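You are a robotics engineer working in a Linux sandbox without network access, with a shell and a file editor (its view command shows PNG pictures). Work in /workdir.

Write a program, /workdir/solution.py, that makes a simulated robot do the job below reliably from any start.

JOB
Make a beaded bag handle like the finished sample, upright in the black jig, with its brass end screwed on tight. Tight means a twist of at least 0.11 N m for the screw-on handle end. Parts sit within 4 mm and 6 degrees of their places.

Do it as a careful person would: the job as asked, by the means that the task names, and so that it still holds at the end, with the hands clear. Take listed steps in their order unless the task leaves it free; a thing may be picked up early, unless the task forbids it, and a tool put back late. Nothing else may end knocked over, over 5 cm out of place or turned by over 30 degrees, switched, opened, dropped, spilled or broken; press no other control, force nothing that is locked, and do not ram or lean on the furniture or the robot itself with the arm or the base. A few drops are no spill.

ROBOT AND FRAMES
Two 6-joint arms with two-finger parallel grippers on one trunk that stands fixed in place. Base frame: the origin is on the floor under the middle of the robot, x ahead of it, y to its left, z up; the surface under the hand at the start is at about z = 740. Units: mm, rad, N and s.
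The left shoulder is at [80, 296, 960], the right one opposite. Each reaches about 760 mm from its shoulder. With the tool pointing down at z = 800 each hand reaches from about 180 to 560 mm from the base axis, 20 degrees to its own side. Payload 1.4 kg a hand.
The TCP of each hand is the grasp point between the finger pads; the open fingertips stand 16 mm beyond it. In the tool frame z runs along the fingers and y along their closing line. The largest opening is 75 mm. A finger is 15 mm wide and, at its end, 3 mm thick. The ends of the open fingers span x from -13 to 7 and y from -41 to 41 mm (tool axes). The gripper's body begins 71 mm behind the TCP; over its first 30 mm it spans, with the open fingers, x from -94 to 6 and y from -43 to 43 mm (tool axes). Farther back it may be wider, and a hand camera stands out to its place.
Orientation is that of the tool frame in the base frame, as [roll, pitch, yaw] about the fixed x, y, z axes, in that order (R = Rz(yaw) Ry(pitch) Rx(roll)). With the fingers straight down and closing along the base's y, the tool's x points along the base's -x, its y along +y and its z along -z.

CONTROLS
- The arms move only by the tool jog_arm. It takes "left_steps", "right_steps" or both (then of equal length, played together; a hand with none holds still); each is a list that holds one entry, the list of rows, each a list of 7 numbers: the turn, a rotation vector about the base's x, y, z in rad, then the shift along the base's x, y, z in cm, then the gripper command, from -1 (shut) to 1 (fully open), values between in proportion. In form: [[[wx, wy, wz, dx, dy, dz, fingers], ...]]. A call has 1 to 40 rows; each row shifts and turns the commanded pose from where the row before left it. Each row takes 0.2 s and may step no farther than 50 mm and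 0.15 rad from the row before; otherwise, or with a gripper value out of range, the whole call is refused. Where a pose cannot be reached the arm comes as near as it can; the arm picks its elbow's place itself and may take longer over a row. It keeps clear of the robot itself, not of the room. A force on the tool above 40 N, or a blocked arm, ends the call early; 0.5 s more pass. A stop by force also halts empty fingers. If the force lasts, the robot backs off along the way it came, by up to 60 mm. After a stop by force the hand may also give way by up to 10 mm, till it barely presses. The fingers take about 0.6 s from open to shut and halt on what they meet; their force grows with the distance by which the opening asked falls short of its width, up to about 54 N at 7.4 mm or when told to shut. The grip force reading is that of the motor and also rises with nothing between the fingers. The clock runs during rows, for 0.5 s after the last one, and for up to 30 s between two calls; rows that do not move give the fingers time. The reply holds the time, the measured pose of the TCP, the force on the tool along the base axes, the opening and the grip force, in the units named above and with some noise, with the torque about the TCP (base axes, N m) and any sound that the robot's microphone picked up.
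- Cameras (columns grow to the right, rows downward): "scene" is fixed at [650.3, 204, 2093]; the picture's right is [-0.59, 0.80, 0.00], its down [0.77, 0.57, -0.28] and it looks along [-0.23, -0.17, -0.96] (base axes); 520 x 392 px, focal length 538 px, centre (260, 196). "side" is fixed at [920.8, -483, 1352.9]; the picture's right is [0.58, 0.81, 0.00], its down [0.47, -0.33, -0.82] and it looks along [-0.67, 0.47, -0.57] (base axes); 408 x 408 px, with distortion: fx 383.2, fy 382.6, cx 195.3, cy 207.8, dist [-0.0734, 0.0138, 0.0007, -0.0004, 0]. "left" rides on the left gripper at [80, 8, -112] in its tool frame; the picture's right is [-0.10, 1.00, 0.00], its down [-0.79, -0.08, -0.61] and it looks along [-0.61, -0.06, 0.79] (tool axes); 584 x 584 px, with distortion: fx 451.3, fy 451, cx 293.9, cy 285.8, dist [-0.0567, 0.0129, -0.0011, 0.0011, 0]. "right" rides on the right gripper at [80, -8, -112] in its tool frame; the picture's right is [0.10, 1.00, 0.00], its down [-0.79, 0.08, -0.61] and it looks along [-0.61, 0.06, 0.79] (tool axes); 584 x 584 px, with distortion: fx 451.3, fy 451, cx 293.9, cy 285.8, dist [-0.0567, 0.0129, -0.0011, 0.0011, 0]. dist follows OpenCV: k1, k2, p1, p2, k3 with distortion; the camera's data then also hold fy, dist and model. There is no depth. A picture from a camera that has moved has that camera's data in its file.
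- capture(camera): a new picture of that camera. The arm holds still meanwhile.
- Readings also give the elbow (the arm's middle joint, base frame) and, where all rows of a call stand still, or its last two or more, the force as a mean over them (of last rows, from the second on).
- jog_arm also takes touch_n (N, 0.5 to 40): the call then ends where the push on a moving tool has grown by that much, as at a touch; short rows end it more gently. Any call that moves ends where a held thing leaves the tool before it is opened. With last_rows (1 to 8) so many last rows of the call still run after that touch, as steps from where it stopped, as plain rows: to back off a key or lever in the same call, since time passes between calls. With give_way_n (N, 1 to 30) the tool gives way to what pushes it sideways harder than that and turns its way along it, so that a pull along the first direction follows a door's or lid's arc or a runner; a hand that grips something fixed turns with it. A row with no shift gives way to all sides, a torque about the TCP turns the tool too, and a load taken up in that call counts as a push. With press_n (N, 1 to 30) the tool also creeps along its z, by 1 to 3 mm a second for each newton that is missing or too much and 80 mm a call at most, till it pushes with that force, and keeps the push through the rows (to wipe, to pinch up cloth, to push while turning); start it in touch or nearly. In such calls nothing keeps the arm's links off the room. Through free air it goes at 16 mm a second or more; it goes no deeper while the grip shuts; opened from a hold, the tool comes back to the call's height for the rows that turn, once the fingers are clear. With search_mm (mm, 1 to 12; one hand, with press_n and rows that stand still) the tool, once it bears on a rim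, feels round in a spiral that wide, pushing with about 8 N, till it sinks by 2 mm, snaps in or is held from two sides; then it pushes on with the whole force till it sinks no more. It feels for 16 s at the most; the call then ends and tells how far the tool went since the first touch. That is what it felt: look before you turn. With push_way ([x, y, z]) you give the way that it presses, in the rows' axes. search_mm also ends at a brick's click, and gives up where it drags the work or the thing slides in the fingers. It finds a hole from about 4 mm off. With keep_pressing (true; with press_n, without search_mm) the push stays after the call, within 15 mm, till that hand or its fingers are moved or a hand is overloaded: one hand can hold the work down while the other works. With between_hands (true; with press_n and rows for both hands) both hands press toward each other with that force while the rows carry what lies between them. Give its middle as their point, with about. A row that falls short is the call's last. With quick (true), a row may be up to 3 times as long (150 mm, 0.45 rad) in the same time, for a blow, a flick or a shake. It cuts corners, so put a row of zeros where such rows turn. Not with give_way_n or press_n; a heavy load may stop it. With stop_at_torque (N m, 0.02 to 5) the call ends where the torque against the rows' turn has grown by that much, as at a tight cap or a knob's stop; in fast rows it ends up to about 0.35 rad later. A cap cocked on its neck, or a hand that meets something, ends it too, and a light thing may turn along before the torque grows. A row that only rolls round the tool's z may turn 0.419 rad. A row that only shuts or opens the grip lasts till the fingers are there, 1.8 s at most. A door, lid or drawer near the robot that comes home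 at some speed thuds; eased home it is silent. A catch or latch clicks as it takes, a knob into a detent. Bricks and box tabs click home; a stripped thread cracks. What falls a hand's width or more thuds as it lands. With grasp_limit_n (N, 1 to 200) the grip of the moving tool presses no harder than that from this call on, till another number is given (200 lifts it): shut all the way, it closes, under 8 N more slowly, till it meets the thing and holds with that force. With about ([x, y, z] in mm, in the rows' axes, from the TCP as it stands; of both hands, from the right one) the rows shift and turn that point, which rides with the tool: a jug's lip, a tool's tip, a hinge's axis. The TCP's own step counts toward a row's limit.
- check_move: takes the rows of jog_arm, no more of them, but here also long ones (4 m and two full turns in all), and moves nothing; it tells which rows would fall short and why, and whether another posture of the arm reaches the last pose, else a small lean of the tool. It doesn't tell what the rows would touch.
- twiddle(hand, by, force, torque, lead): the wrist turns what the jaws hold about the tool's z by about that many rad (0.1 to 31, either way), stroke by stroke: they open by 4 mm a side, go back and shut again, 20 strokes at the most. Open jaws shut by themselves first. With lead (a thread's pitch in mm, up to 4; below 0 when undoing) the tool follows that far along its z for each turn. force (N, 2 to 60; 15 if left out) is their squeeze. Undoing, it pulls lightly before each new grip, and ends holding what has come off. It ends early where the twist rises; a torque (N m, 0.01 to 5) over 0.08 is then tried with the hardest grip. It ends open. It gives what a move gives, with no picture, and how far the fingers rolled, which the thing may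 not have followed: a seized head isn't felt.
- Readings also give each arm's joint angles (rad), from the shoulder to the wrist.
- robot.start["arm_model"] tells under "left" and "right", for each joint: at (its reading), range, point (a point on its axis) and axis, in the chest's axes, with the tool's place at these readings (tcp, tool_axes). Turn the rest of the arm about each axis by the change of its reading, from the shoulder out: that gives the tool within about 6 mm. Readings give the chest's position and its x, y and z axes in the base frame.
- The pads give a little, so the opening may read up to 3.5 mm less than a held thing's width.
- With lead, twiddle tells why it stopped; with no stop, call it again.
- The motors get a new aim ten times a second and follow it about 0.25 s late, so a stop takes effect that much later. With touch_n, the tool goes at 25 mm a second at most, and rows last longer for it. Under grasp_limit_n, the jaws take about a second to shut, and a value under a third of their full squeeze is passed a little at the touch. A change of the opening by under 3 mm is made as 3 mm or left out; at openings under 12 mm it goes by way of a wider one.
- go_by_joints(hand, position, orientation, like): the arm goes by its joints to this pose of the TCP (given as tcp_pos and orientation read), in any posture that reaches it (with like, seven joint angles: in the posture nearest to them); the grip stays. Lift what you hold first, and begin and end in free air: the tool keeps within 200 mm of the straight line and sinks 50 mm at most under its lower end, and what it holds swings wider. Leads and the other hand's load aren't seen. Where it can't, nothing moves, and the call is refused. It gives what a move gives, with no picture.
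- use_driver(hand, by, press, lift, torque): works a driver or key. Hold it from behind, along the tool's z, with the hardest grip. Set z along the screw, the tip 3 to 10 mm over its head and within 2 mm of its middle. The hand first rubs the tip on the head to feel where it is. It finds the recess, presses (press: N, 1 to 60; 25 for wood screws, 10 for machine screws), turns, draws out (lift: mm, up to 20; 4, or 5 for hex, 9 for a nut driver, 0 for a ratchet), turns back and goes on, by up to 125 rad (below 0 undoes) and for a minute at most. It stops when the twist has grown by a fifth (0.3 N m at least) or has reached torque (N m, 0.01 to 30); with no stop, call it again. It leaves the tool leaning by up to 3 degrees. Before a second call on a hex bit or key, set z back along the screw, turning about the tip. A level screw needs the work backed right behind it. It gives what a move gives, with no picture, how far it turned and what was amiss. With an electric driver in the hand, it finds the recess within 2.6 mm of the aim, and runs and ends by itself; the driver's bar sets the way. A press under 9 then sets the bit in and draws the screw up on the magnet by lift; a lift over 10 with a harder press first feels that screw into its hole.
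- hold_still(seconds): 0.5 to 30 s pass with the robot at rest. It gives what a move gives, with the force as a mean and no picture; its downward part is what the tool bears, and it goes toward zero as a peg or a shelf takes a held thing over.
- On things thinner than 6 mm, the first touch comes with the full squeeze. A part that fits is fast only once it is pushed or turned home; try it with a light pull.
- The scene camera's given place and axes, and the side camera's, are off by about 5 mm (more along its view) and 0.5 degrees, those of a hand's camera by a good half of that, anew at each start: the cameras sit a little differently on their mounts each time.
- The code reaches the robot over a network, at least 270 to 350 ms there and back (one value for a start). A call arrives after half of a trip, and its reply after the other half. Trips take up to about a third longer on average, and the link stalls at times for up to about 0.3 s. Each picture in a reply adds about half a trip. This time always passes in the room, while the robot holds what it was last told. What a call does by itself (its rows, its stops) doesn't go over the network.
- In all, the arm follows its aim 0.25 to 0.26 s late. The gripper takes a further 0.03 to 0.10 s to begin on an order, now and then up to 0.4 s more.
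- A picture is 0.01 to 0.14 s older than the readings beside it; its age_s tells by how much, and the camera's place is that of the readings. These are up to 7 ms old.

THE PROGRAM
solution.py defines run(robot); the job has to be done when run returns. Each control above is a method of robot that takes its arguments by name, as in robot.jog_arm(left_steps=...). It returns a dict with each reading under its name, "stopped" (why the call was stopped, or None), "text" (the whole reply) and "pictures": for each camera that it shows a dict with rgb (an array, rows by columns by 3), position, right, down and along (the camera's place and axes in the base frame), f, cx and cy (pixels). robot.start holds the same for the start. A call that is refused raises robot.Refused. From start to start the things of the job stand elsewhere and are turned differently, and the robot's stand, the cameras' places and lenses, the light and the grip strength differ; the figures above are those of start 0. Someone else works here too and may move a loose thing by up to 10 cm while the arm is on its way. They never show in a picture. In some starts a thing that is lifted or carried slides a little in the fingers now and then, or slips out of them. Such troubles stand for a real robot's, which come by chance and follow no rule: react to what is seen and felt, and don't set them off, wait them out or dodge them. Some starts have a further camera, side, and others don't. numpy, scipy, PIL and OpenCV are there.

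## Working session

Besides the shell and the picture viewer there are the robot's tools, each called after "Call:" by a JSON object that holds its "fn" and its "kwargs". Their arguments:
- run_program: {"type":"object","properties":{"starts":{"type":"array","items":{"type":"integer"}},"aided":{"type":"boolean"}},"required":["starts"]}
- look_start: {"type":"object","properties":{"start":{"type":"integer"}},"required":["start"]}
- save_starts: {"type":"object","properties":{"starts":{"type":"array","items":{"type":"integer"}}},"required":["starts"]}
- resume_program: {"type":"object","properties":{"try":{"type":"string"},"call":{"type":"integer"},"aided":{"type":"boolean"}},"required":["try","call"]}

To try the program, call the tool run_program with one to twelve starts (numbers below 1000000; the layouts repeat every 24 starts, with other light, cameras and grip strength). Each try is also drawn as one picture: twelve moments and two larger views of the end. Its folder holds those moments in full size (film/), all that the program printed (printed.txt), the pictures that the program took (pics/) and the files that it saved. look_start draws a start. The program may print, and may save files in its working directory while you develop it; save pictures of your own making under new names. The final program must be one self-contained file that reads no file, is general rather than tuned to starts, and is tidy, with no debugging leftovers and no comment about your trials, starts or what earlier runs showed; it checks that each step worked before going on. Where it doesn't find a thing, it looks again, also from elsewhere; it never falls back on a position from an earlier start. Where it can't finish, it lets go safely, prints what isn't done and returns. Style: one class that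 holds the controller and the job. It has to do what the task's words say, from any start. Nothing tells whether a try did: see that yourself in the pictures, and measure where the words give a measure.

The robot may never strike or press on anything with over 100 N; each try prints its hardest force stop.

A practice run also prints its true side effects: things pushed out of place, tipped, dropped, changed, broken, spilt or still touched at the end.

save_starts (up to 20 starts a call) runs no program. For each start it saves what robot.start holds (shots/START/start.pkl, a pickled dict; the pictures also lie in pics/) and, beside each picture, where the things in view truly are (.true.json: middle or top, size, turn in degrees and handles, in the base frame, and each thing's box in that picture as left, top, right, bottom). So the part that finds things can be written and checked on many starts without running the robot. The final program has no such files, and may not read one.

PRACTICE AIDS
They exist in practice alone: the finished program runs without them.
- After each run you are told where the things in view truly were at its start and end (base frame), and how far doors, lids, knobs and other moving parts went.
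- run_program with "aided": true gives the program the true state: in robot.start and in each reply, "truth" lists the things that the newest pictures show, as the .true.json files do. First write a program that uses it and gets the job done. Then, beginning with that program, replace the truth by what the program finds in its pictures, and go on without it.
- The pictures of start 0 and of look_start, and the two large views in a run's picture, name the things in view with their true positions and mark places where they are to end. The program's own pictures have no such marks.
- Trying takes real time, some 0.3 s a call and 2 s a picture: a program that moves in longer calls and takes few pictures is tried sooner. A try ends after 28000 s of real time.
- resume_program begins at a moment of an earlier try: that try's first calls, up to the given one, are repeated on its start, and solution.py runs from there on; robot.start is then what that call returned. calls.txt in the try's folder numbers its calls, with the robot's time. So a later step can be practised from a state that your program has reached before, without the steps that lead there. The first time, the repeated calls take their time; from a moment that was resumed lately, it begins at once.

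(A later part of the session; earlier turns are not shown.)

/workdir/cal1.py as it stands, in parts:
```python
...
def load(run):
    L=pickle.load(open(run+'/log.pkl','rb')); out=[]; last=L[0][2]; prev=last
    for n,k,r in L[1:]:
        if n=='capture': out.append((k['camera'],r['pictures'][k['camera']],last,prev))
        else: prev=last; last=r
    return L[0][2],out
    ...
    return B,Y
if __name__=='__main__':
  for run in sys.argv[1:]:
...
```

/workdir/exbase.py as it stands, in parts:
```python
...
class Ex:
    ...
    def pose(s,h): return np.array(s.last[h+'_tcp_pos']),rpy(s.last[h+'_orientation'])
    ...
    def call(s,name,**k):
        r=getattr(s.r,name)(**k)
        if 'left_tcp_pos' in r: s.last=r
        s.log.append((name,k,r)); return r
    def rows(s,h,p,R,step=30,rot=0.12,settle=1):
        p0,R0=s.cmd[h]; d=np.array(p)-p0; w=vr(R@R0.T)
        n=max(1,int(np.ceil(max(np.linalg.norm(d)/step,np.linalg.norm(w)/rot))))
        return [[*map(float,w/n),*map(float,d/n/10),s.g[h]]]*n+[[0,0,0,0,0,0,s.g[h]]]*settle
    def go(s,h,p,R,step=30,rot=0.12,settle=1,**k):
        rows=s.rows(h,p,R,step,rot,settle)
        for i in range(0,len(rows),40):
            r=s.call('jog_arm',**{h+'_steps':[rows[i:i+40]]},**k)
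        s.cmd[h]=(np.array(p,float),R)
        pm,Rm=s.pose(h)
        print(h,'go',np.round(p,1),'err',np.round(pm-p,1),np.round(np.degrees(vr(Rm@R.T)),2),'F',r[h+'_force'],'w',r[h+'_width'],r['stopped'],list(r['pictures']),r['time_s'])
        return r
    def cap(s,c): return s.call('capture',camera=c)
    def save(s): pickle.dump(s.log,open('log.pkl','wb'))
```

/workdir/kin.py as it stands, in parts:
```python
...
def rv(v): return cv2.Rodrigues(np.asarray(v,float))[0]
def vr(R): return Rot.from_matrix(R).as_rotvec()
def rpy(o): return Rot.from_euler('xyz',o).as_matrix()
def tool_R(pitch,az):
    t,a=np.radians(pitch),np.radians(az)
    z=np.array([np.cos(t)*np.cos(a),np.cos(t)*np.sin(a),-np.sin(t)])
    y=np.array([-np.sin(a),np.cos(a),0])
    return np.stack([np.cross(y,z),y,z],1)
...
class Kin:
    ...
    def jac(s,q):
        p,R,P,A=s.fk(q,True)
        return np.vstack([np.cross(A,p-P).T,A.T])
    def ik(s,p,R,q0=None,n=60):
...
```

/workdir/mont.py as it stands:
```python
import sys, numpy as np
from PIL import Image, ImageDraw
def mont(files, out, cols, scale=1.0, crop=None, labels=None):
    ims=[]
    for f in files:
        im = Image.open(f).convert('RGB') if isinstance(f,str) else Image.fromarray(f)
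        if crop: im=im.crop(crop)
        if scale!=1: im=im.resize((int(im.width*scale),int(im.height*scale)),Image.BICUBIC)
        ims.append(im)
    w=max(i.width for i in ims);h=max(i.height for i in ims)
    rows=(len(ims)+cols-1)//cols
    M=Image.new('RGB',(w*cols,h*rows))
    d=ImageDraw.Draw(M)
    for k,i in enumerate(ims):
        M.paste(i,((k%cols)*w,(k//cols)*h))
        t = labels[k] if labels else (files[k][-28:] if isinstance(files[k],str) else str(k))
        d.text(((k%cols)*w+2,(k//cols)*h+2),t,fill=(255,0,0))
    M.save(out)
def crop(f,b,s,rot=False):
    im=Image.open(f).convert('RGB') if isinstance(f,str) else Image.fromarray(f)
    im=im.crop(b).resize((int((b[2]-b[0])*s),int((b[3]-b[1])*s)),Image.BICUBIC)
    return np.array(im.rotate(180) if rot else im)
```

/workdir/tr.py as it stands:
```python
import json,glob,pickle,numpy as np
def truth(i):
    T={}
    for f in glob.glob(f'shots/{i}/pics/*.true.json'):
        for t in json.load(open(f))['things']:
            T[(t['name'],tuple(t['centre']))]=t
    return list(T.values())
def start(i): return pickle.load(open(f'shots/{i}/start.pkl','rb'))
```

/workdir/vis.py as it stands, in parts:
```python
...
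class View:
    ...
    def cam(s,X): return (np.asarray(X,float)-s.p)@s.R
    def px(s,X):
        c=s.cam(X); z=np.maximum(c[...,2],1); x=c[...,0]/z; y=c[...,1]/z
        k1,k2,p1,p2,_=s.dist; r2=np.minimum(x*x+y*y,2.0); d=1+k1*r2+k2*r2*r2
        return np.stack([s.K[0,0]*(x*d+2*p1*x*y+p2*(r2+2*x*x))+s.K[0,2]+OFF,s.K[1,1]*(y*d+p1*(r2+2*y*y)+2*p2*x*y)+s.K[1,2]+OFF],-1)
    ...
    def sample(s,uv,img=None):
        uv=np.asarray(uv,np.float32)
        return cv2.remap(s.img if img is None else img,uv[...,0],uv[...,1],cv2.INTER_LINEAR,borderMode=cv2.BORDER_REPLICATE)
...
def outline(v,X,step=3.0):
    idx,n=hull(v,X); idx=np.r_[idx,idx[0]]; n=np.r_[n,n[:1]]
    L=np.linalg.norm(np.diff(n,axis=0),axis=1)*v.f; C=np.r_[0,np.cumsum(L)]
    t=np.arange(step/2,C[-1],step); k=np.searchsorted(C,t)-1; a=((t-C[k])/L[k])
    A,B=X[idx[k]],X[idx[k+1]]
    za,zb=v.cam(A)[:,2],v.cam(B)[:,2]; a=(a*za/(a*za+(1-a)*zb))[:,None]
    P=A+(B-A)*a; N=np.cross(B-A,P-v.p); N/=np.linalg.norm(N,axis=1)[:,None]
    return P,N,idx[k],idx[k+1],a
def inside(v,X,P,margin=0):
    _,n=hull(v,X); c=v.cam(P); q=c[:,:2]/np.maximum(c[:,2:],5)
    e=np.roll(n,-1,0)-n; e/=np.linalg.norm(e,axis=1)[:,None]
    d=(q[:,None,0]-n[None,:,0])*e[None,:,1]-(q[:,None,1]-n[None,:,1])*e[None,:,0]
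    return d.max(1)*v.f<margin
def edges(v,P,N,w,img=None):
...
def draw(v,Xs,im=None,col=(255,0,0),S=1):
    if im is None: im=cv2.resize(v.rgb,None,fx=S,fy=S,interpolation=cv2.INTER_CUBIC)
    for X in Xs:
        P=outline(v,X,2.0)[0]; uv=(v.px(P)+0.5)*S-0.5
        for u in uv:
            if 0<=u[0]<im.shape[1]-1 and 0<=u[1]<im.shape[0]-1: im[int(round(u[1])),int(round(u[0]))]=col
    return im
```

```bash
cd /workdir; sed -i "s/        print(h,'go'/        s.say(h,'go'/" exbase.py; cat >> exbase.py <<'E'
    def say(s,*a):
        with open('dbg.txt','a') as f: print(*a,file=f)
E
cat > e3.py <<'E'
def run(robot):
    e=Ex(robot)
    def view(h,tgt,dist,pitch,az,roll=0):
        R=tool_R(pitch,az)@rv([0,0,np.radians(roll)])
        d=R@np.array([-0.45,0,0.89]); cam=np.array(tgt)-d*dist
        p=cam-R@np.array([80,0,-112])
        q,err=e.K[h].ik(p,R,e.q(h))
        e.say('ik',err)
        if err>1: return False
        e.go(h,p,R,step=40,rot=0.14); e.cap(h); return True
    try:
        e.go('right',[380,-250,980],tool_R(60,30))
        P=np.array([520,40,930.]); R=tool_R(45,-15)
        e.go('left',P,R); e.cap('left')
        for g in (1,-0.4):
            e.g['left']=g; e.go('left',P,R,settle=3); e.cap('left')
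            view('right',P,260,45,75)
            view('right',P-R[:,2]*60,330,45,75)
            view('right',P,260,65,75)
            view('right',P,260,30,90)
            view('right',P,260,45,50)
            view('right',P,260,40,100)
        e.go('right',[500,-170,930],tool_R(45,75))
        R=tool_R(45,-70); e.go('left',P+[0,40,0],R); e.cap('right')
        e.g['left']=1; e.go('left',P+[0,40,0],R,settle=3); e.cap('right')
        R=tool_R(80,-70); e.go('left',P+[-80,60,-30],R); e.cap('right')
        R=tool_R(80,0); e.go('left',P+[-80,60,-30],R); e.cap('right')
    finally: e.save()
E
cat kin.py exbase.py e3.py > solution.py
```

```text
(no output)
```

Call:
{"fn": "run_program", "kwargs": {"starts": [0]}}

```text
start 0: the program ran to its end; ended at 46 s after 32 calls; force stops 0; side effects: none; picture: runs/006_start0/film.png
truly, at the start (base frame, mm): handle rod middle [501.0, -250.0, 766.0], turned -158.0 degrees; small round bead middle [406.0, 242.0, 759.0], turned -75.0 degrees; drum bead middle [320.0, 334.0, 757.0], turned -75.0 degrees; round bead middle [478.0, 204.0, 760.0], turned -75.0 degrees; barrel bead middle [362.0, 174.0, 760.0], turned -75.0 degrees; large round bead middle [450.0, 311.0, 763.0], turned -75.0 degrees; barrel bead middle [378.0, 349.0, 760.0], turned -75.0 degrees; round bead middle [334.0, 281.0, 760.0], turned -75.0 degrees; drum bead middle [420.0, 189.0, 757.0], turned -75.0 degrees; small round bead middle [436.0, 364.0, 759.0], turned -75.0 degrees; screw-on handle end middle [587.0, -98.0, 759.0], turned -88.0 degrees; disc bead middle [348.0, 227.0, 755.0], turned -75.0 degrees; bicone bead middle [392.0, 296.0, 760.0], turned -75.0 degrees; bead board middle [399.0, 269.0, 748.0], turned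 -75.0 degrees; rod rest middle [497.0, -243.0, 755.0], turned -68.0 degrees
truly, at the end (base frame, mm): handle rod middle [501.0, -250.0, 766.0], turned -158.0 degrees; small round bead middle [406.0, 242.0, 759.0], turned -75.0 degrees; drum bead middle [320.0, 334.0, 757.0], turned -75.0 degrees; round bead middle [478.0, 204.0, 760.0], turned -75.0 degrees; barrel bead middle [362.0, 174.0, 760.0], turned -75.0 degrees; large round bead middle [450.0, 311.0, 763.0], turned -75.0 degrees; barrel bead middle [378.0, 349.0, 760.0], turned -75.0 degrees; round bead middle [334.0, 281.0, 760.0], turned -75.0 degrees; drum bead middle [420.0, 189.0, 757.0], turned -75.0 degrees; small round bead middle [436.0, 364.0, 759.0], turned -75.0 degrees; screw-on handle end middle [587.0, -98.0, 759.0], turned -88.0 degrees; rod rest middle [497.0, -243.0, 755.0], turned -68.0 degrees; disc bead middle [348.0, 227.0, 755.0], turned -75.0 degrees; bead board middle [399.0, 269.0, 748.0], turned -75.0 degrees; bicone bead middle [392.0, 296.0, 760.0], turned -75.0 degrees; sample handle middle [810.0, -130.0, 874.0], turned -90.0 degrees
```

```bash
cd /workdir; d=$(ls -d runs/*|tail -1); echo $d; grep ik $d/dbg.txt | tr '\n' ' '; python3 -c "
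from mont import *
import glob
f=sorted(glob.glob('$d/pics/*_right.png'))[1:]
mont([crop(x,(60,0,540,500),1,1) for x in f],'v/a.png',4,labels=[x[-13:] for x in f])"
```

```text
runs/006_start0
ik 0.0012760077471639598 ik 0.0022843778283450533 ik 27.769377513843764 ik 0.0008786854392316785 ik 0.0005073077042365893 ik 58.29692001097472 ik 0.018783957857641573 ik 0.0023639574304910554 ik 27.769377513843697 ik 0.0008776136249964713 ik 0.0005450931336746248 ik 58.2969200109757 
```

View /workdir/v/a.png

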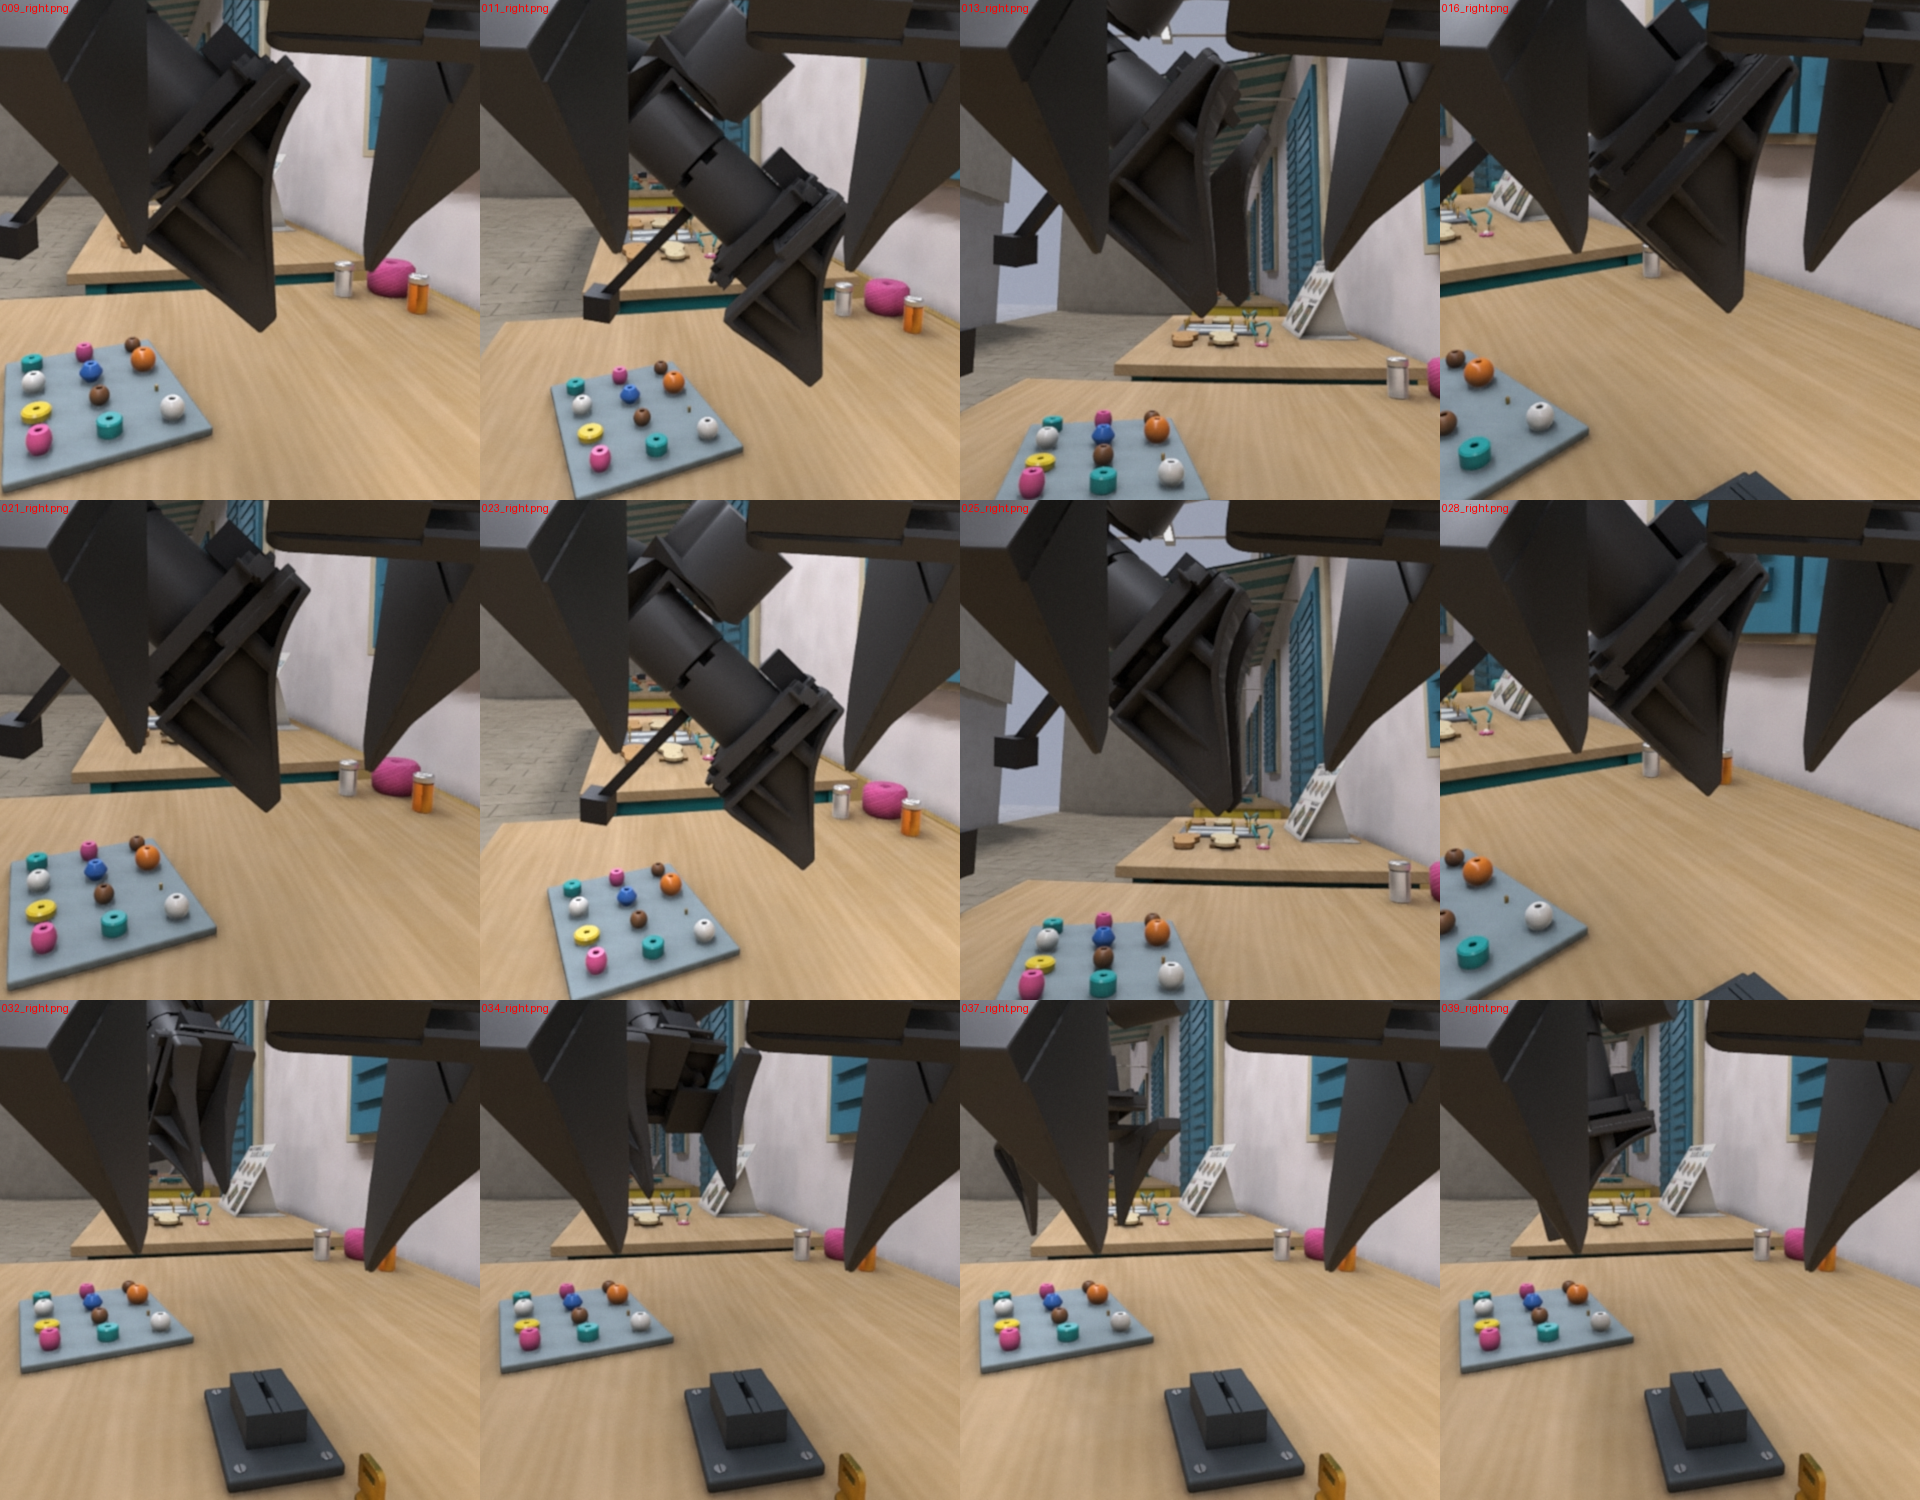

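```bash
cd /workdir; cat > t.py <<'E'
from cal1 import *
s,C=load('runs/006_start0')
ims=[]
for k,y in ((2,-37.5),(3,0),(7,-11)):
    h,pic,r,_=C[k]; v=View(pic); p=np.array(r['left_tcp_pos']);R=rpy(r['left_orientation'])
    xs=np.arange(-110,110,0.35); zs=np.arange(-160,40,0.35); X,Z=np.meshgrid(xs,zs)
    uv=v.px(np.stack([X,np.full_like(X,y),Z],-1)@R.T+p)
    o=(255*(v.sample(uv,v.rgb)/255.)**0.55).astype('uint8')
    for x in range(-100,101,20): o[::3,int((x+110)/.35)]=(255,0,0) if x else (0,255,0)
    for z in range(-160,40,20): o[int((z+160)/.35),::3]=(255,0,0) if z else (0,255,0)
    ims.append(o); print(r['left_width'],(v.p-p)@R)
s,C=load('runs/005_start0')
def g(a): return (255*(a/255.)**0.6).astype('uint8')
ims.append(g(crop(C[-9][1]['rgb'],(100,200,240,330),4.4)))
ims.append(g(crop(C[-4][1]['rgb'],(200,200,380,360),3.4)))
ims.append(g(crop(C[-2][1]['rgb'],(220,200,360,330),4.4)))
mont(ims,'v/a.png',3)
E
python3 t.py
```

```text
75.0 [ -61.17 -248.02  -50.78]
75.0 [ -76.35 -313.14 -124.1 ]
22.1 [ -61.48 -248.    -50.51]
```

View /workdir/v/a.png

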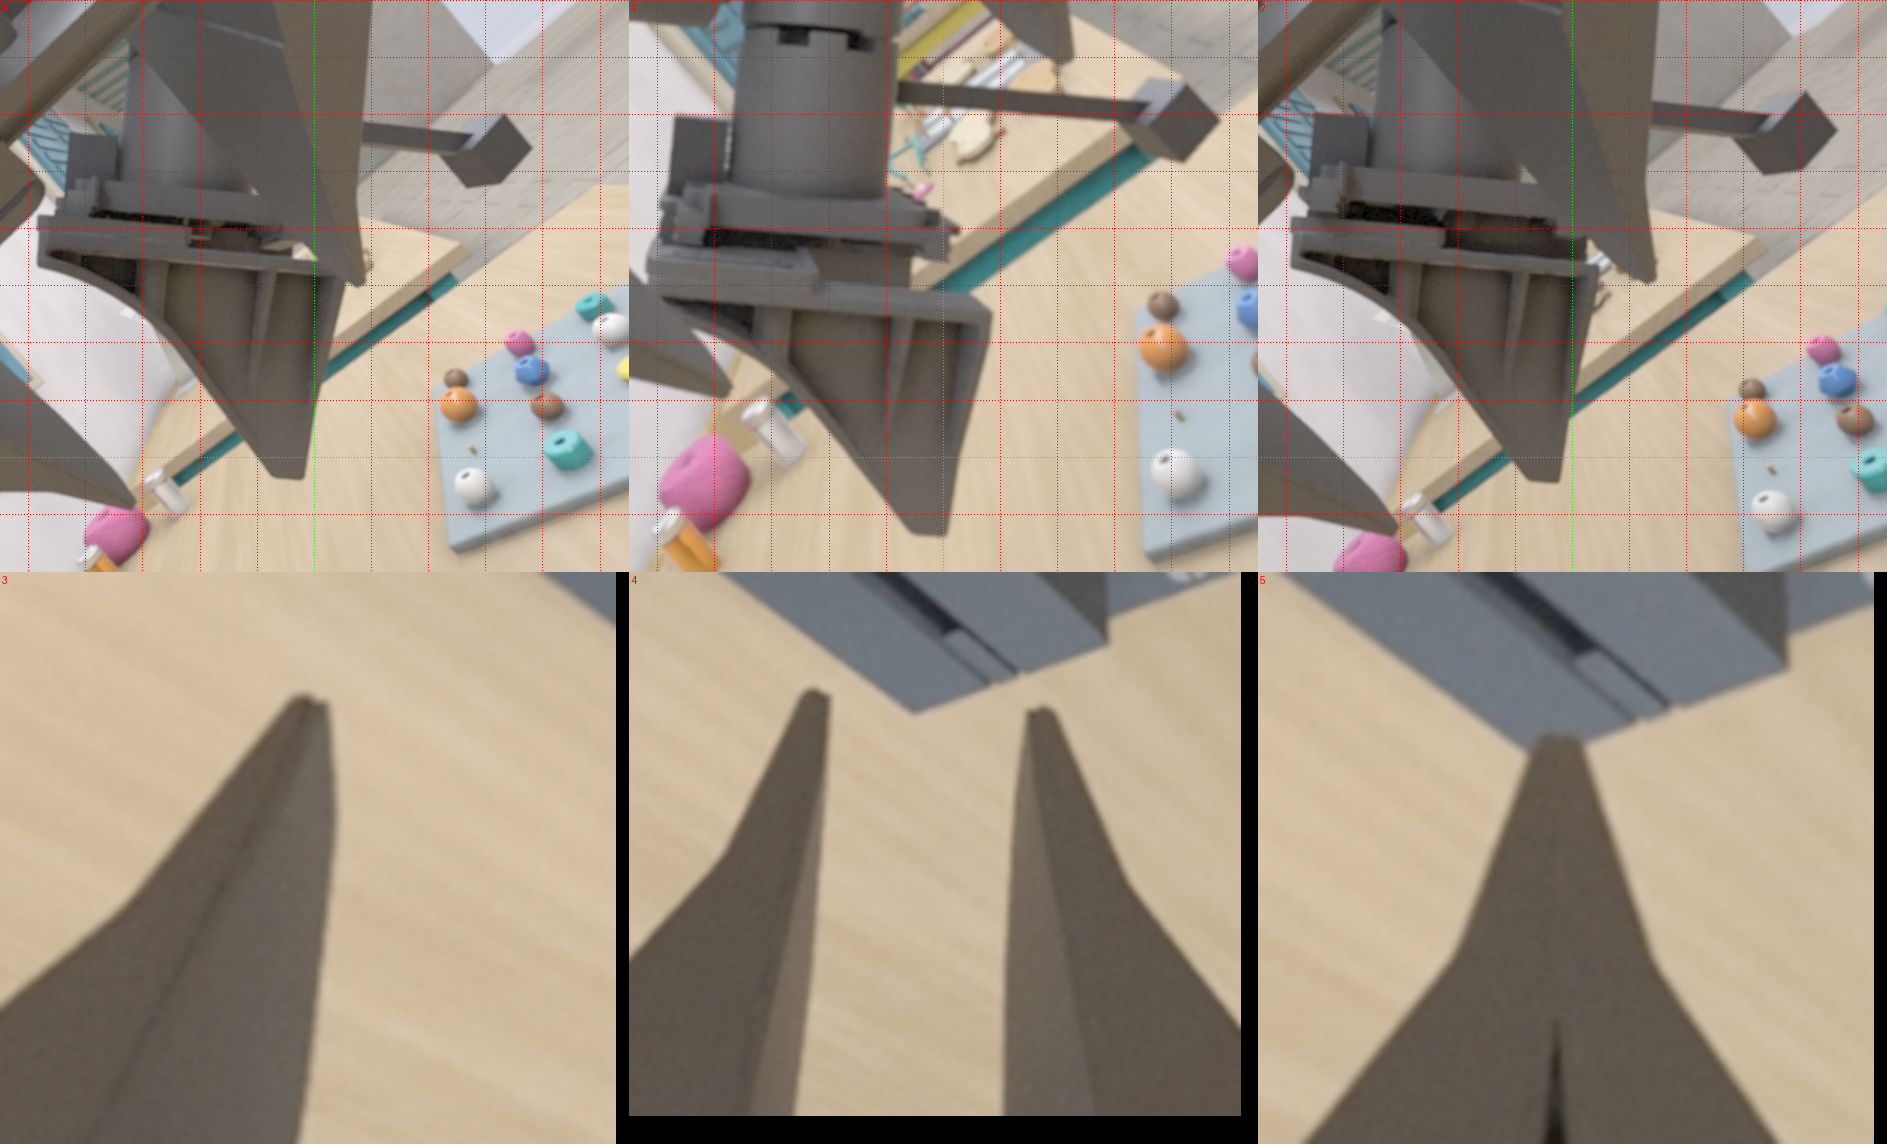

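```bash
cd /workdir; cat > fing.py <<'E'
from cal1 import *
from tr import start
from scipy.optimize import least_squares
from scipy.sparse import lil_matrix
# finger vertices: x, thickness outward, z
V0=np.array([[4,0,16],[-6,0,16],[4,3,16],[-6,3,16],   # tip
             [7.5,0,-8],[7.5,6,-8],[-27,0,-8],[-27,6,-8],  # kink
             [13,0,-50],[13,24,-50],[-62,0,-50],[-62,24,-50]],float)
PIECES=[[0,1,2,3,4,5,6,7],[4,5,6,7,8,9,10,11]]
def toolview(pic,r,h):
    v=View(pic); p=np.array(r[h+'_tcp_pos']);R=rpy(r[h+'_orientation'])
    v.p0=(v.p-p)@R; v.R0=R.T@v.R; v.p=v.p0.copy(); v.R=v.R0.copy(); return v
def pcs(V,w):
    return [(V[k]+[0,w/2,0])*[1,sg,1] for sg in (1,-1) for k in PIECES]
D=[]
for i in range(40):
    s=start(i)
    for h in ('left','right'): D.append((toolview(s['pictures'][h],s,h),s[h+'_width'],(i,h)))
for i in (0,4,9):
    s,C=load(f'runs/005_start{i}')
    for h,pic,r,_ in C[-8:-2]: D.append((toolview(pic,r,h),r[h+'_width'],(i,h)))
for h in ('left','right'):
    a=np.array([v.p0 for v,_,k in D[:80] if k[1]==h]); print(h,a.mean(0),a.std(0), np.array([v.R0 for v,_,k in D[:80] if k[1]==h]).std(0).max())
for v,w,k in D:
    v0=[a for a,_,kk in D if kk==k][0]; v.p0=v0.p0; v.R0=v0.R0
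keys=sorted(set(k for _,_,k in D)); cam=np.zeros((len(keys),6)); V=V0.copy()
def setcam(v,c): v.p=v.p0+c[:3]; v.R=rv(np.radians(c[3:]))@v.R0
if __name__=='__main__':
  for it,w in enumerate((22,16,12,8,6,4,3,2,2)):
    H=np.zeros((36+6*len(keys),)*2); g=np.zeros(len(H)); allr=[]
    for v,wd,k in D:
        j=keys.index(k); setcam(v,cam[j]); Ps=pcs(V,wd)
        for a,X in enumerate(Ps):
            P,N,ia,ib,t=outline(v,X,4.0); m=(v.px(P)[:,1]<v.px([0,0,-71.])[1]-10)&(P[:,2]>-49)
            o=Ps[a^1]; m&=~inside(v,o,P,1.0)
            s,mm,q=edges(v,P,N,w); m&=q>0.04
            r=s; wt=m/(1+(r/(0.25*w))**2)/0.5**2
            Jm=np.zeros((len(P),42)); sg=np.array([1,1 if a<2 else -1,1]); pk=np.array(PIECES[a%2])
            for c in range(3):
                Jm[np.arange(len(P)),pk[ia]*3+c]+=N[:,c]*sg[c]*(1-t[:,0]); Jm[np.arange(len(P)),pk[ib]*3+c]+=N[:,c]*sg[c]*t[:,0]
            Jm[:,36:39]=-N; Jm[:,39:]=-np.radians(np.cross(P-v.p,N)); Jm/=mm[:,None]
            ix=np.r_[np.arange(36),36+6*j+np.arange(6)]
            H[np.ix_(ix,ix)]+=Jm.T@(Jm*wt[:,None])/10; g[ix]+=Jm.T@(wt*r)/10; allr.append(r[m])
    sv=np.full((12,3),4.0); sv[[0,1,4,6,8,10],1]=0.3; sv[:4,2]=1
    pr=1/np.r_[sv.ravel(),np.tile([2,2,2,.2,.2,.2],len(keys))]**2
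    x=np.r_[(V-V0).ravel(),cam.ravel()]
    d=np.linalg.solve(H+np.diag(pr),g-pr*x); V+=d[:36].reshape(12,3); cam+=d[36:].reshape(-1,6)
    print(w,np.median(np.abs(np.concatenate(allr))))
  print(V); print(cam.mean(0),cam.std(0)); print({k:cam[keys.index(k)] for k in keys if k[0] in (0,4,9)})
  ims=[]
  for n in (1,6,82,85):
    v,wd,k=D[n]; setcam(v,cam[keys.index(k)]); ims.append(draw(v,pcs(V,wd),S=2)[380:950,100:1000])
  mont(ims,'v/a.png',2)
E
python3 fing.py
```

```text
left [  80.03    7.91 -110.91] [0.53 0.53 0.17] 0.001235989189076316
right [  80.02   -7.76 -111.29] [0.89 0.92 0.3 ] 0.0012446666272734692
22 6.178021967411041
16 1.517055993899703
12 0.5602113790810108
8 0.2970055118203163
6 0.16666947305202484
4 0.12228500097990036
3 0.11074232310056686
2 0.09939888119697571
2 0.0998370498418808
[[  4.74   0.06  16.06]
 [ -5.61   0.03  15.96]
 [  5.34   2.63  16.25]
 [ -6.     3.    16.  ]
 [  7.49   0.01  -8.  ]
 [  5.49   7.41 -11.15]
 [-18.32   0.09   2.13]
 [-27.     6.    -8.  ]
 [ 15.22   0.37 -48.06]
 [  5.74  23.58 -50.49]
 [-54.67   2.42 -38.85]
 [-60.93  23.49 -48.51]]
[-0.04  0.2  -0.08 -0.01 -0.   -0.  ] [2.5  1.96 2.83 0.14 0.1  0.12]
{(0, 'left'): array([-4.51, -0.22, -0.21,  0.06, -0.01, -0.1 ]), (0, 'right'): array([ 3.19,  2.26, -0.99, -0.22,  0.05,  0.21]), (4, 'left'): array([ 2.05, -0.72,  3.  ,  0.12,  0.11, -0.25]), (4, 'right'): array([ 0.76,  0.13, -2.05,  0.  , -0.19,  0.27]), (9, 'left'): array([-0.71,  1.41, -1.51, -0.26, -0.21,  0.26]), (9, 'right'): array([ 5.66, -0.64, -1.59, -0.05,  0.07,  0.18])}
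```

View /workdir/v/a.png

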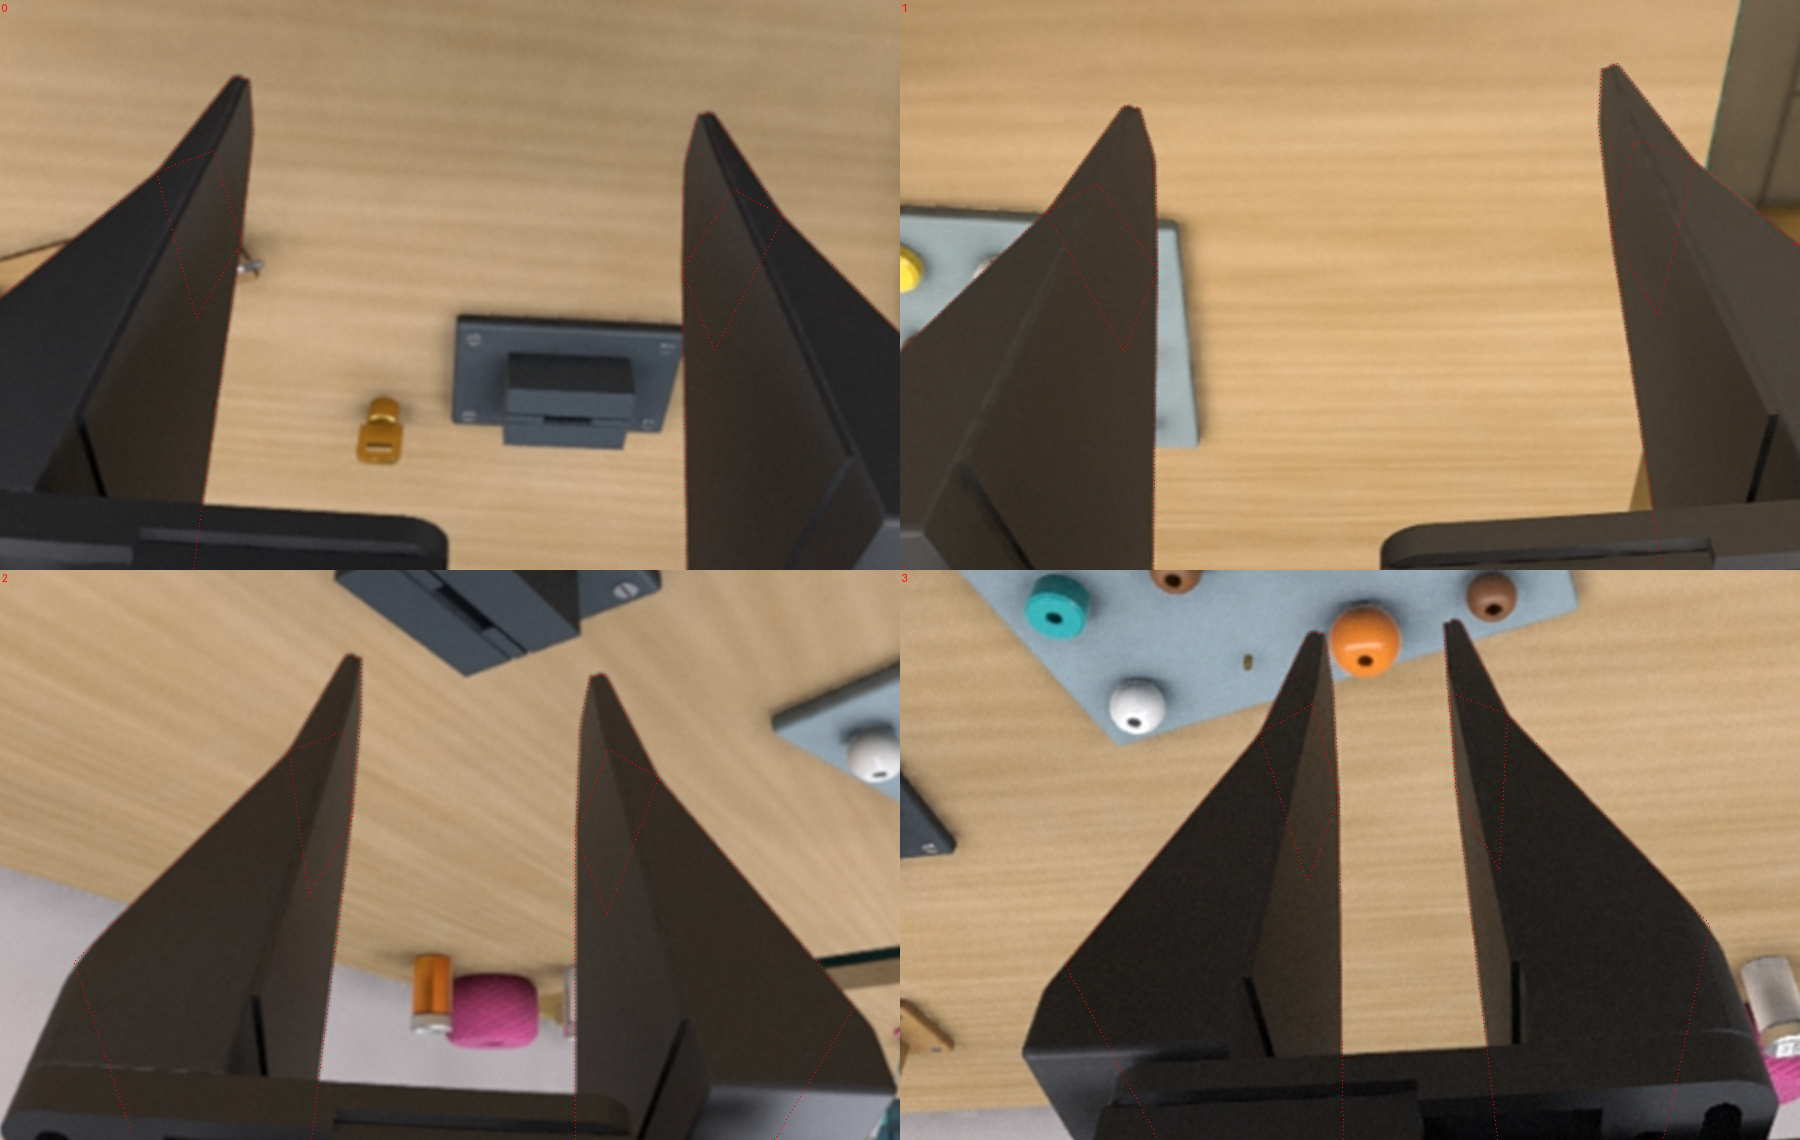

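```bash
cd /workdir
cat > t.py <<'E'
from cal1 import *
from tr import start
s,C=load('runs/005_start4')
for h,pic,r,_ in [('left',s['pictures']['left'],s,0),('right',s['pictures']['right'],s,0)]+C[:6]+C[24:30]+C[-8:]:
    v=View(pic); p=np.array(r[h+'_tcp_pos']);R=rpy(r[h+'_orientation'])
    print(h,(v.p-p)@R,np.degrees(vr(R.T@v.R)),pic['age_s'])
s,C=load('runs/005_start0')
for k in (26,31): 
  v=View(C[k][1]); print(v.p)
def g(a): return (255*(a/255.)**0.6).astype('uint8')
mont([g(crop(C[k][1]['rgb'],(100,30,500,330),2)) for k in (26,31)],'v/a.png',2)
E
python3 t.py
```

```text
left [  79.48    8.12 -111.09] [-28.44 -31.27  91.79] 0.052
right [  78.88   -7.05 -111.33] [-30.56 -27.6   81.13] 0.051
left [  79.51    7.71 -110.59] [-28.52 -31.19  91.73] 0.053
left [  79.08    8.13 -110.84] [-28.44 -31.24  91.76] 0.035
left [  79.43    7.36 -110.93] [-28.46 -31.35  91.8 ] 0.048
left [  79.51    8.44 -110.69] [-28.44 -31.26  91.75] 0.028
left [  79.77    7.7  -110.76] [-28.49 -31.21  91.83] 0.051
left [  80.41    7.84 -110.66] [-28.47 -31.35  91.79] 0.039
right [  78.92   -7.34 -110.52] [-30.54 -27.56  81.11] 0.035
right [  79.03   -7.53 -110.55] [-30.6  -27.62  81.12] 0.029
right [  79.4    -8.21 -110.81] [-30.6  -27.76  81.09] 0.039
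right [  79.     -8.62 -110.63] [-30.69 -27.6   81.16] 0.021
right [  79.15   -8.38 -110.63] [-30.58 -27.7   81.14] 0.039
right [  79.06   -7.43 -110.99] [-30.6  -27.56  81.12] 0.039
right [  79.64   -6.87 -110.94] [-30.54 -27.74  81.15] 0.04
left [  79.76    8.   -110.68] [-28.49 -31.25  91.74] 0.026
right [  79.49   -7.03 -111.02] [-30.58 -27.65  81.17] 0.03
left [  79.64    8.23 -110.76] [-28.37 -31.27  91.78] 0.025
right [  79.19   -7.08 -110.73] [-30.54 -27.58  81.14] 0.045
left [  79.65    8.63 -110.66] [-28.42 -31.33  91.79] 0.024
right [  79.41   -6.95 -110.68] [-30.52 -27.68  81.14] 0.052
left [  79.65    8.23 -110.75] [-28.43 -31.3   91.79] 0.054
[415.4  -7.3 923.3]
[ 500.3 -200.9  881.6]
```

View /workdir/v/a.png

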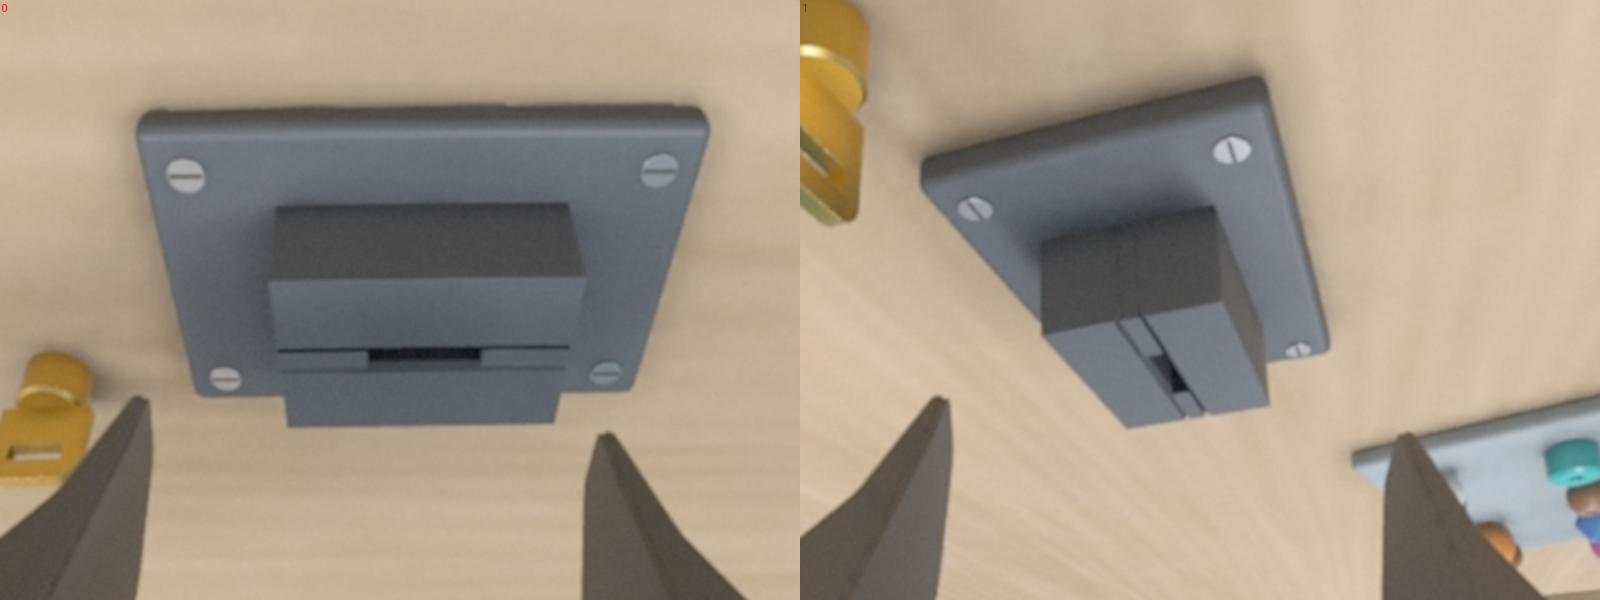

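```bash
cd /workdir; cat > t.py <<'E'
from cal1 import *
def errs(run,h):
    L=pickle.load(open(run+'/log.pkl','rb')); s=L[0][2]; K=Kin(s['arm_model'][h])
    p,R=np.array(s[h+'_tcp_pos']),rpy(s[h+'_orientation']); pl,Rl=p,R; out=[]
    for n,k,r in L[1:]:
        if n=='jog_arm' and h+'_steps' in k:
            for row in k[h+'_steps'][0]: p=p+np.array(row[3:6])*10; R=rv(row[:3])@R
            q=np.array(r[h+'_joint angles'])[J]; pm,Rm=np.array(r[h+'_tcp_pos']),rpy(r[h+'_orientation']); Ji=np.linalg.inv(K.jac(q))
            out.append((np.degrees(Ji@np.r_[p-pm,vr(R@Rm.T)]),np.degrees(Ji@np.r_[pm-pl,vr(Rm@Rl.T)]),r[h+'_force'])); pl,Rl=pm,Rm
    return out
for a,b,f in errs('runs/004_start0','left')[3:]: print('cmd-read',a,'moved',b,f)
for run in ('runs/005_start0','runs/005_start4','runs/005_start9'):
  for h in ('left','right'):
    E=np.array([a for a,b,f in errs(run,h)]); print(run,h,np.percentile(E,10,axis=0),np.percentile(E,90,axis=0))
E
python3 t.py
```

```text
cmd-read [ 0.16  0.77 -1.27  0.69  0.01  0.15] moved [   1.72   79.37 -142.06   87.9    -0.19    1.33] [-6.2, 3.7, -1.4]
cmd-read [ 0.06  1.06 -1.53  0.99  0.06 -0.05] moved [-0.02  0.71 -1.71  0.65 -0.08  0.09] [-0.5, 0.6, 0.7]
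cmd-read [ 0.06  0.67 -0.7   0.45  0.06 -0.05] moved [-0.11  1.55 -3.1   1.66 -0.03 -0.1 ] [-1.4, 1.3, -1.5]
cmd-read [-0.01  0.91 -1.18  0.69  0.05 -0.12] moved [-0.04  0.96 -1.89  0.93 -0.01 -0.04] [-0.6, 0.5, -0.1]
cmd-read [-0.05  1.28 -1.94  1.08  0.04 -0.16] moved [-0.07  1.02 -1.99  0.97 -0.02 -0.07] [-1.6, 2.2, -0.7]
cmd-read [ 0.03  0.54 -1.61  0.86  0.08 -0.08] moved [ 0.03 -0.52  2.15 -1.01 -0.01  0.04] [0.0, -0.1, -0.2]
cmd-read [ 0.06  0.17 -0.95  0.57  0.11  0.06] moved [ 0.08 -0.76  1.56 -0.8  -0.01 -0.03] [1.7, -0.8, -0.3]
cmd-read [ 0.15  0.21 -1.13  0.66  0.14  0.15] moved [ 0.02 -1.05  2.16 -1.05  0.    0.02] [1.3, -0.8, 0.1]
cmd-read [ 0.17  0.11 -0.97  0.59  0.14  0.17] moved [ 0.09 -0.83  1.64 -0.81  0.02  0.09] [1.6, -0.5, 0.2]
cmd-read [ 0.09  0.13 -0.94  0.48  0.09 -0.03] moved [-0.1  -0.58  1.05 -0.41  0.    0.02] [0.2, -0.5, -0.6]
cmd-read [ 0.   -0.18 -0.4   0.25  0.07 -0.11] moved [-0.1  -0.22  0.49 -0.27 -0.02 -0.1 ] [1.1, -0.5, 0.5]
cmd-read [-0.08 -0.1  -0.33  0.21 -0.02 -0.19] moved [-0.11 -0.58  0.9  -0.44  0.04 -0.1 ] [2.4, -1.1, 0.0]
cmd-read [-0.01  0.29 -0.74  0.34 -0.02 -0.01] moved [ 0.12  0.12 -0.59  0.35  0.05  0.01] [-1.1, 0.1, 0.4]
cmd-read [ 0.08  0.43 -0.46  0.22  0.11  0.08] moved [ 0.09  0.43 -1.37  0.65 -0.08  0.08] [-5.0, 4.1, 0.0]
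cmd-read [ 0.23  0.62 -0.48  0.22  0.14  0.23] moved [ 0.04  0.38 -1.08  0.53  0.01  0.03] [2.4, -2.2, -0.7]
cmd-read [ 0.22  0.61 -0.68  0.42  0.14  0.22] moved [ 0.01  0.05 -0.35  0.3   0.    0.01] [-1.3, 1.4, 0.3]
cmd-read [ 0.14  0.68 -0.9   0.53  0.12  0.13] moved [ 0.09 -0.01 -0.33  0.4   0.02  0.08] [-0.8, 0.8, -0.5]
cmd-read [ 0.17  0.83 -1.42  0.9   0.13  0.17] moved [-0.04 -0.09 -0.06  0.15 -0.01 -0.04] [-1.7, 1.0, 0.2]
cmd-read [ 0.14  0.58 -0.76  0.48  0.12  0.14] moved [ 0.03  0.37 -1.35  0.99  0.01  0.03] [-0.5, 0.1, 0.2]
cmd-read [ 0.16  0.4  -0.26  0.16  0.12  0.15] moved [-0.02  0.1   0.1  -0.2  -0.   -0.02] [0.8, -0.1, 0.1]
cmd-read [ 0.14  0.55 -0.6   0.35  0.12  0.14] moved [ 0.02 -0.21  0.91 -0.7   0.    0.02] [0.1, -0.3, 0.3]
cmd-read [ 0.17  0.51 -0.74  0.41  0.13  0.16] moved [-0.03 -0.01  0.69 -0.57 -0.01 -0.02] [3.5, -2.6, -0.5]
cmd-read [ 0.11  0.46 -0.35  0.19  0.11  0.11] moved [ 0.05  0.01  0.14 -0.27  0.02  0.05] [0.6, -0.1, 0.1]
runs/005_start0 left [-0.23 -0.03 -0.98 -0.24 -0.4  -0.45] [0.37 0.8  0.11 0.44 0.33 0.22]
runs/005_start0 right [-0.18 -0.51 -0.36 -0.49 -0.4  -0.25] [0.19 0.42 0.67 0.3  0.22 0.27]
runs/005_start4 left [-0.18 -0.55 -0.35 -0.72 -0.43 -0.28] [0.33 0.35 0.96 0.54 0.26 0.55]
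runs/005_start4 right [-0.26 -0.34 -0.54 -0.51 -0.29 -0.39] [0.09 0.7  0.51 0.17 0.3  0.34]
runs/005_start9 left [-0.15 -0.09 -1.22 -0.07 -0.18 -0.29] [0.35 0.74 0.09 0.93 0.29 0.31]
runs/005_start9 right [-0.17 -0.28 -0.49 -0.31 -0.41 -0.2 ] [0.12 0.6  0.35 0.41 0.07 0.42]
```

```bash
cd /workdir; cat > e4.py <<'E'
def run(robot):
    e=Ex(robot); h='left'
    np.set_printoptions(precision=2,suppress=True)
    R=tool_R(45,-31); P=np.array([550,0,985.]); B=tool_R(0,-31); ax=np.stack([B[:,2],B[:,1],[0,0,1]],1)
    def mv(d,settle=1,**k):
        p=P+ax@np.array(d,float); rows=e.rows(h,p,R,settle=settle,**k); r=e.call('jog_arm',left_steps=[rows]); e.cmd[h]=(p,R)
        pm,Rm=e.pose(h); return (pm-p)@ax
    def seq(name,ds,**k):
        E=np.array([mv(d,**k) for d in ds]); e.say(name)
        for c in range(3): e.say('  ','rtz'[c],' '.join('%5.1f'%x for x in E[:,c]))
    try:
        e.go(h,P+[0,0,30],R)
        seq('down2',[[0,0,z] for z in range(28,-1,-2)])
        seq('still',[[0,0,0]]*5)
        seq('up2',[[0,0,z] for z in range(2,31,2)])
        seq('down1 settle0',[[0,0,z] for z in range(29,9,-1)],settle=0)
        seq('t+.5',[[0,t/2,10] for t in range(1,13)])
        seq('t-.5',[[0,t/2,10] for t in range(11,-7,-1)])
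        seq('r+.5',[[t/2,-3,10] for t in range(1,13)])
        seq('r-.5',[[t/2,-3,10] for t in range(11,-7,-1)])
        E=[]
        for i in range(8):
            mv([0,6,15]); E.append(mv([0,0,0],step=4))
        e.say('repeat',np.array(E).T)
        E=[]
        for i in range(8):
            mv([(-1)**i*10,(-1)**(i//2)*10,(-1)**(i//4)*10])
            p=e.cmd[h][0]; rows=[]
            for a in (4,-3.2,2.5,-1.9,1.4,-1,0.6,-0.3,0,0):
                n=P+ax@np.array([0.5*a,0.7*a,1.3*a]); rows.append([0,0,0,*map(float,(n-p)/10),1]); p=n
            e.call('jog_arm',left_steps=[rows]); e.cmd[h]=(P,R); E.append((e.pose(h)[0]-P)@ax)
        e.say('dither',np.array(E).T)
    finally: e.save()
E
cat kin.py exbase.py e4.py > solution.py
```

```text
(no output)
```

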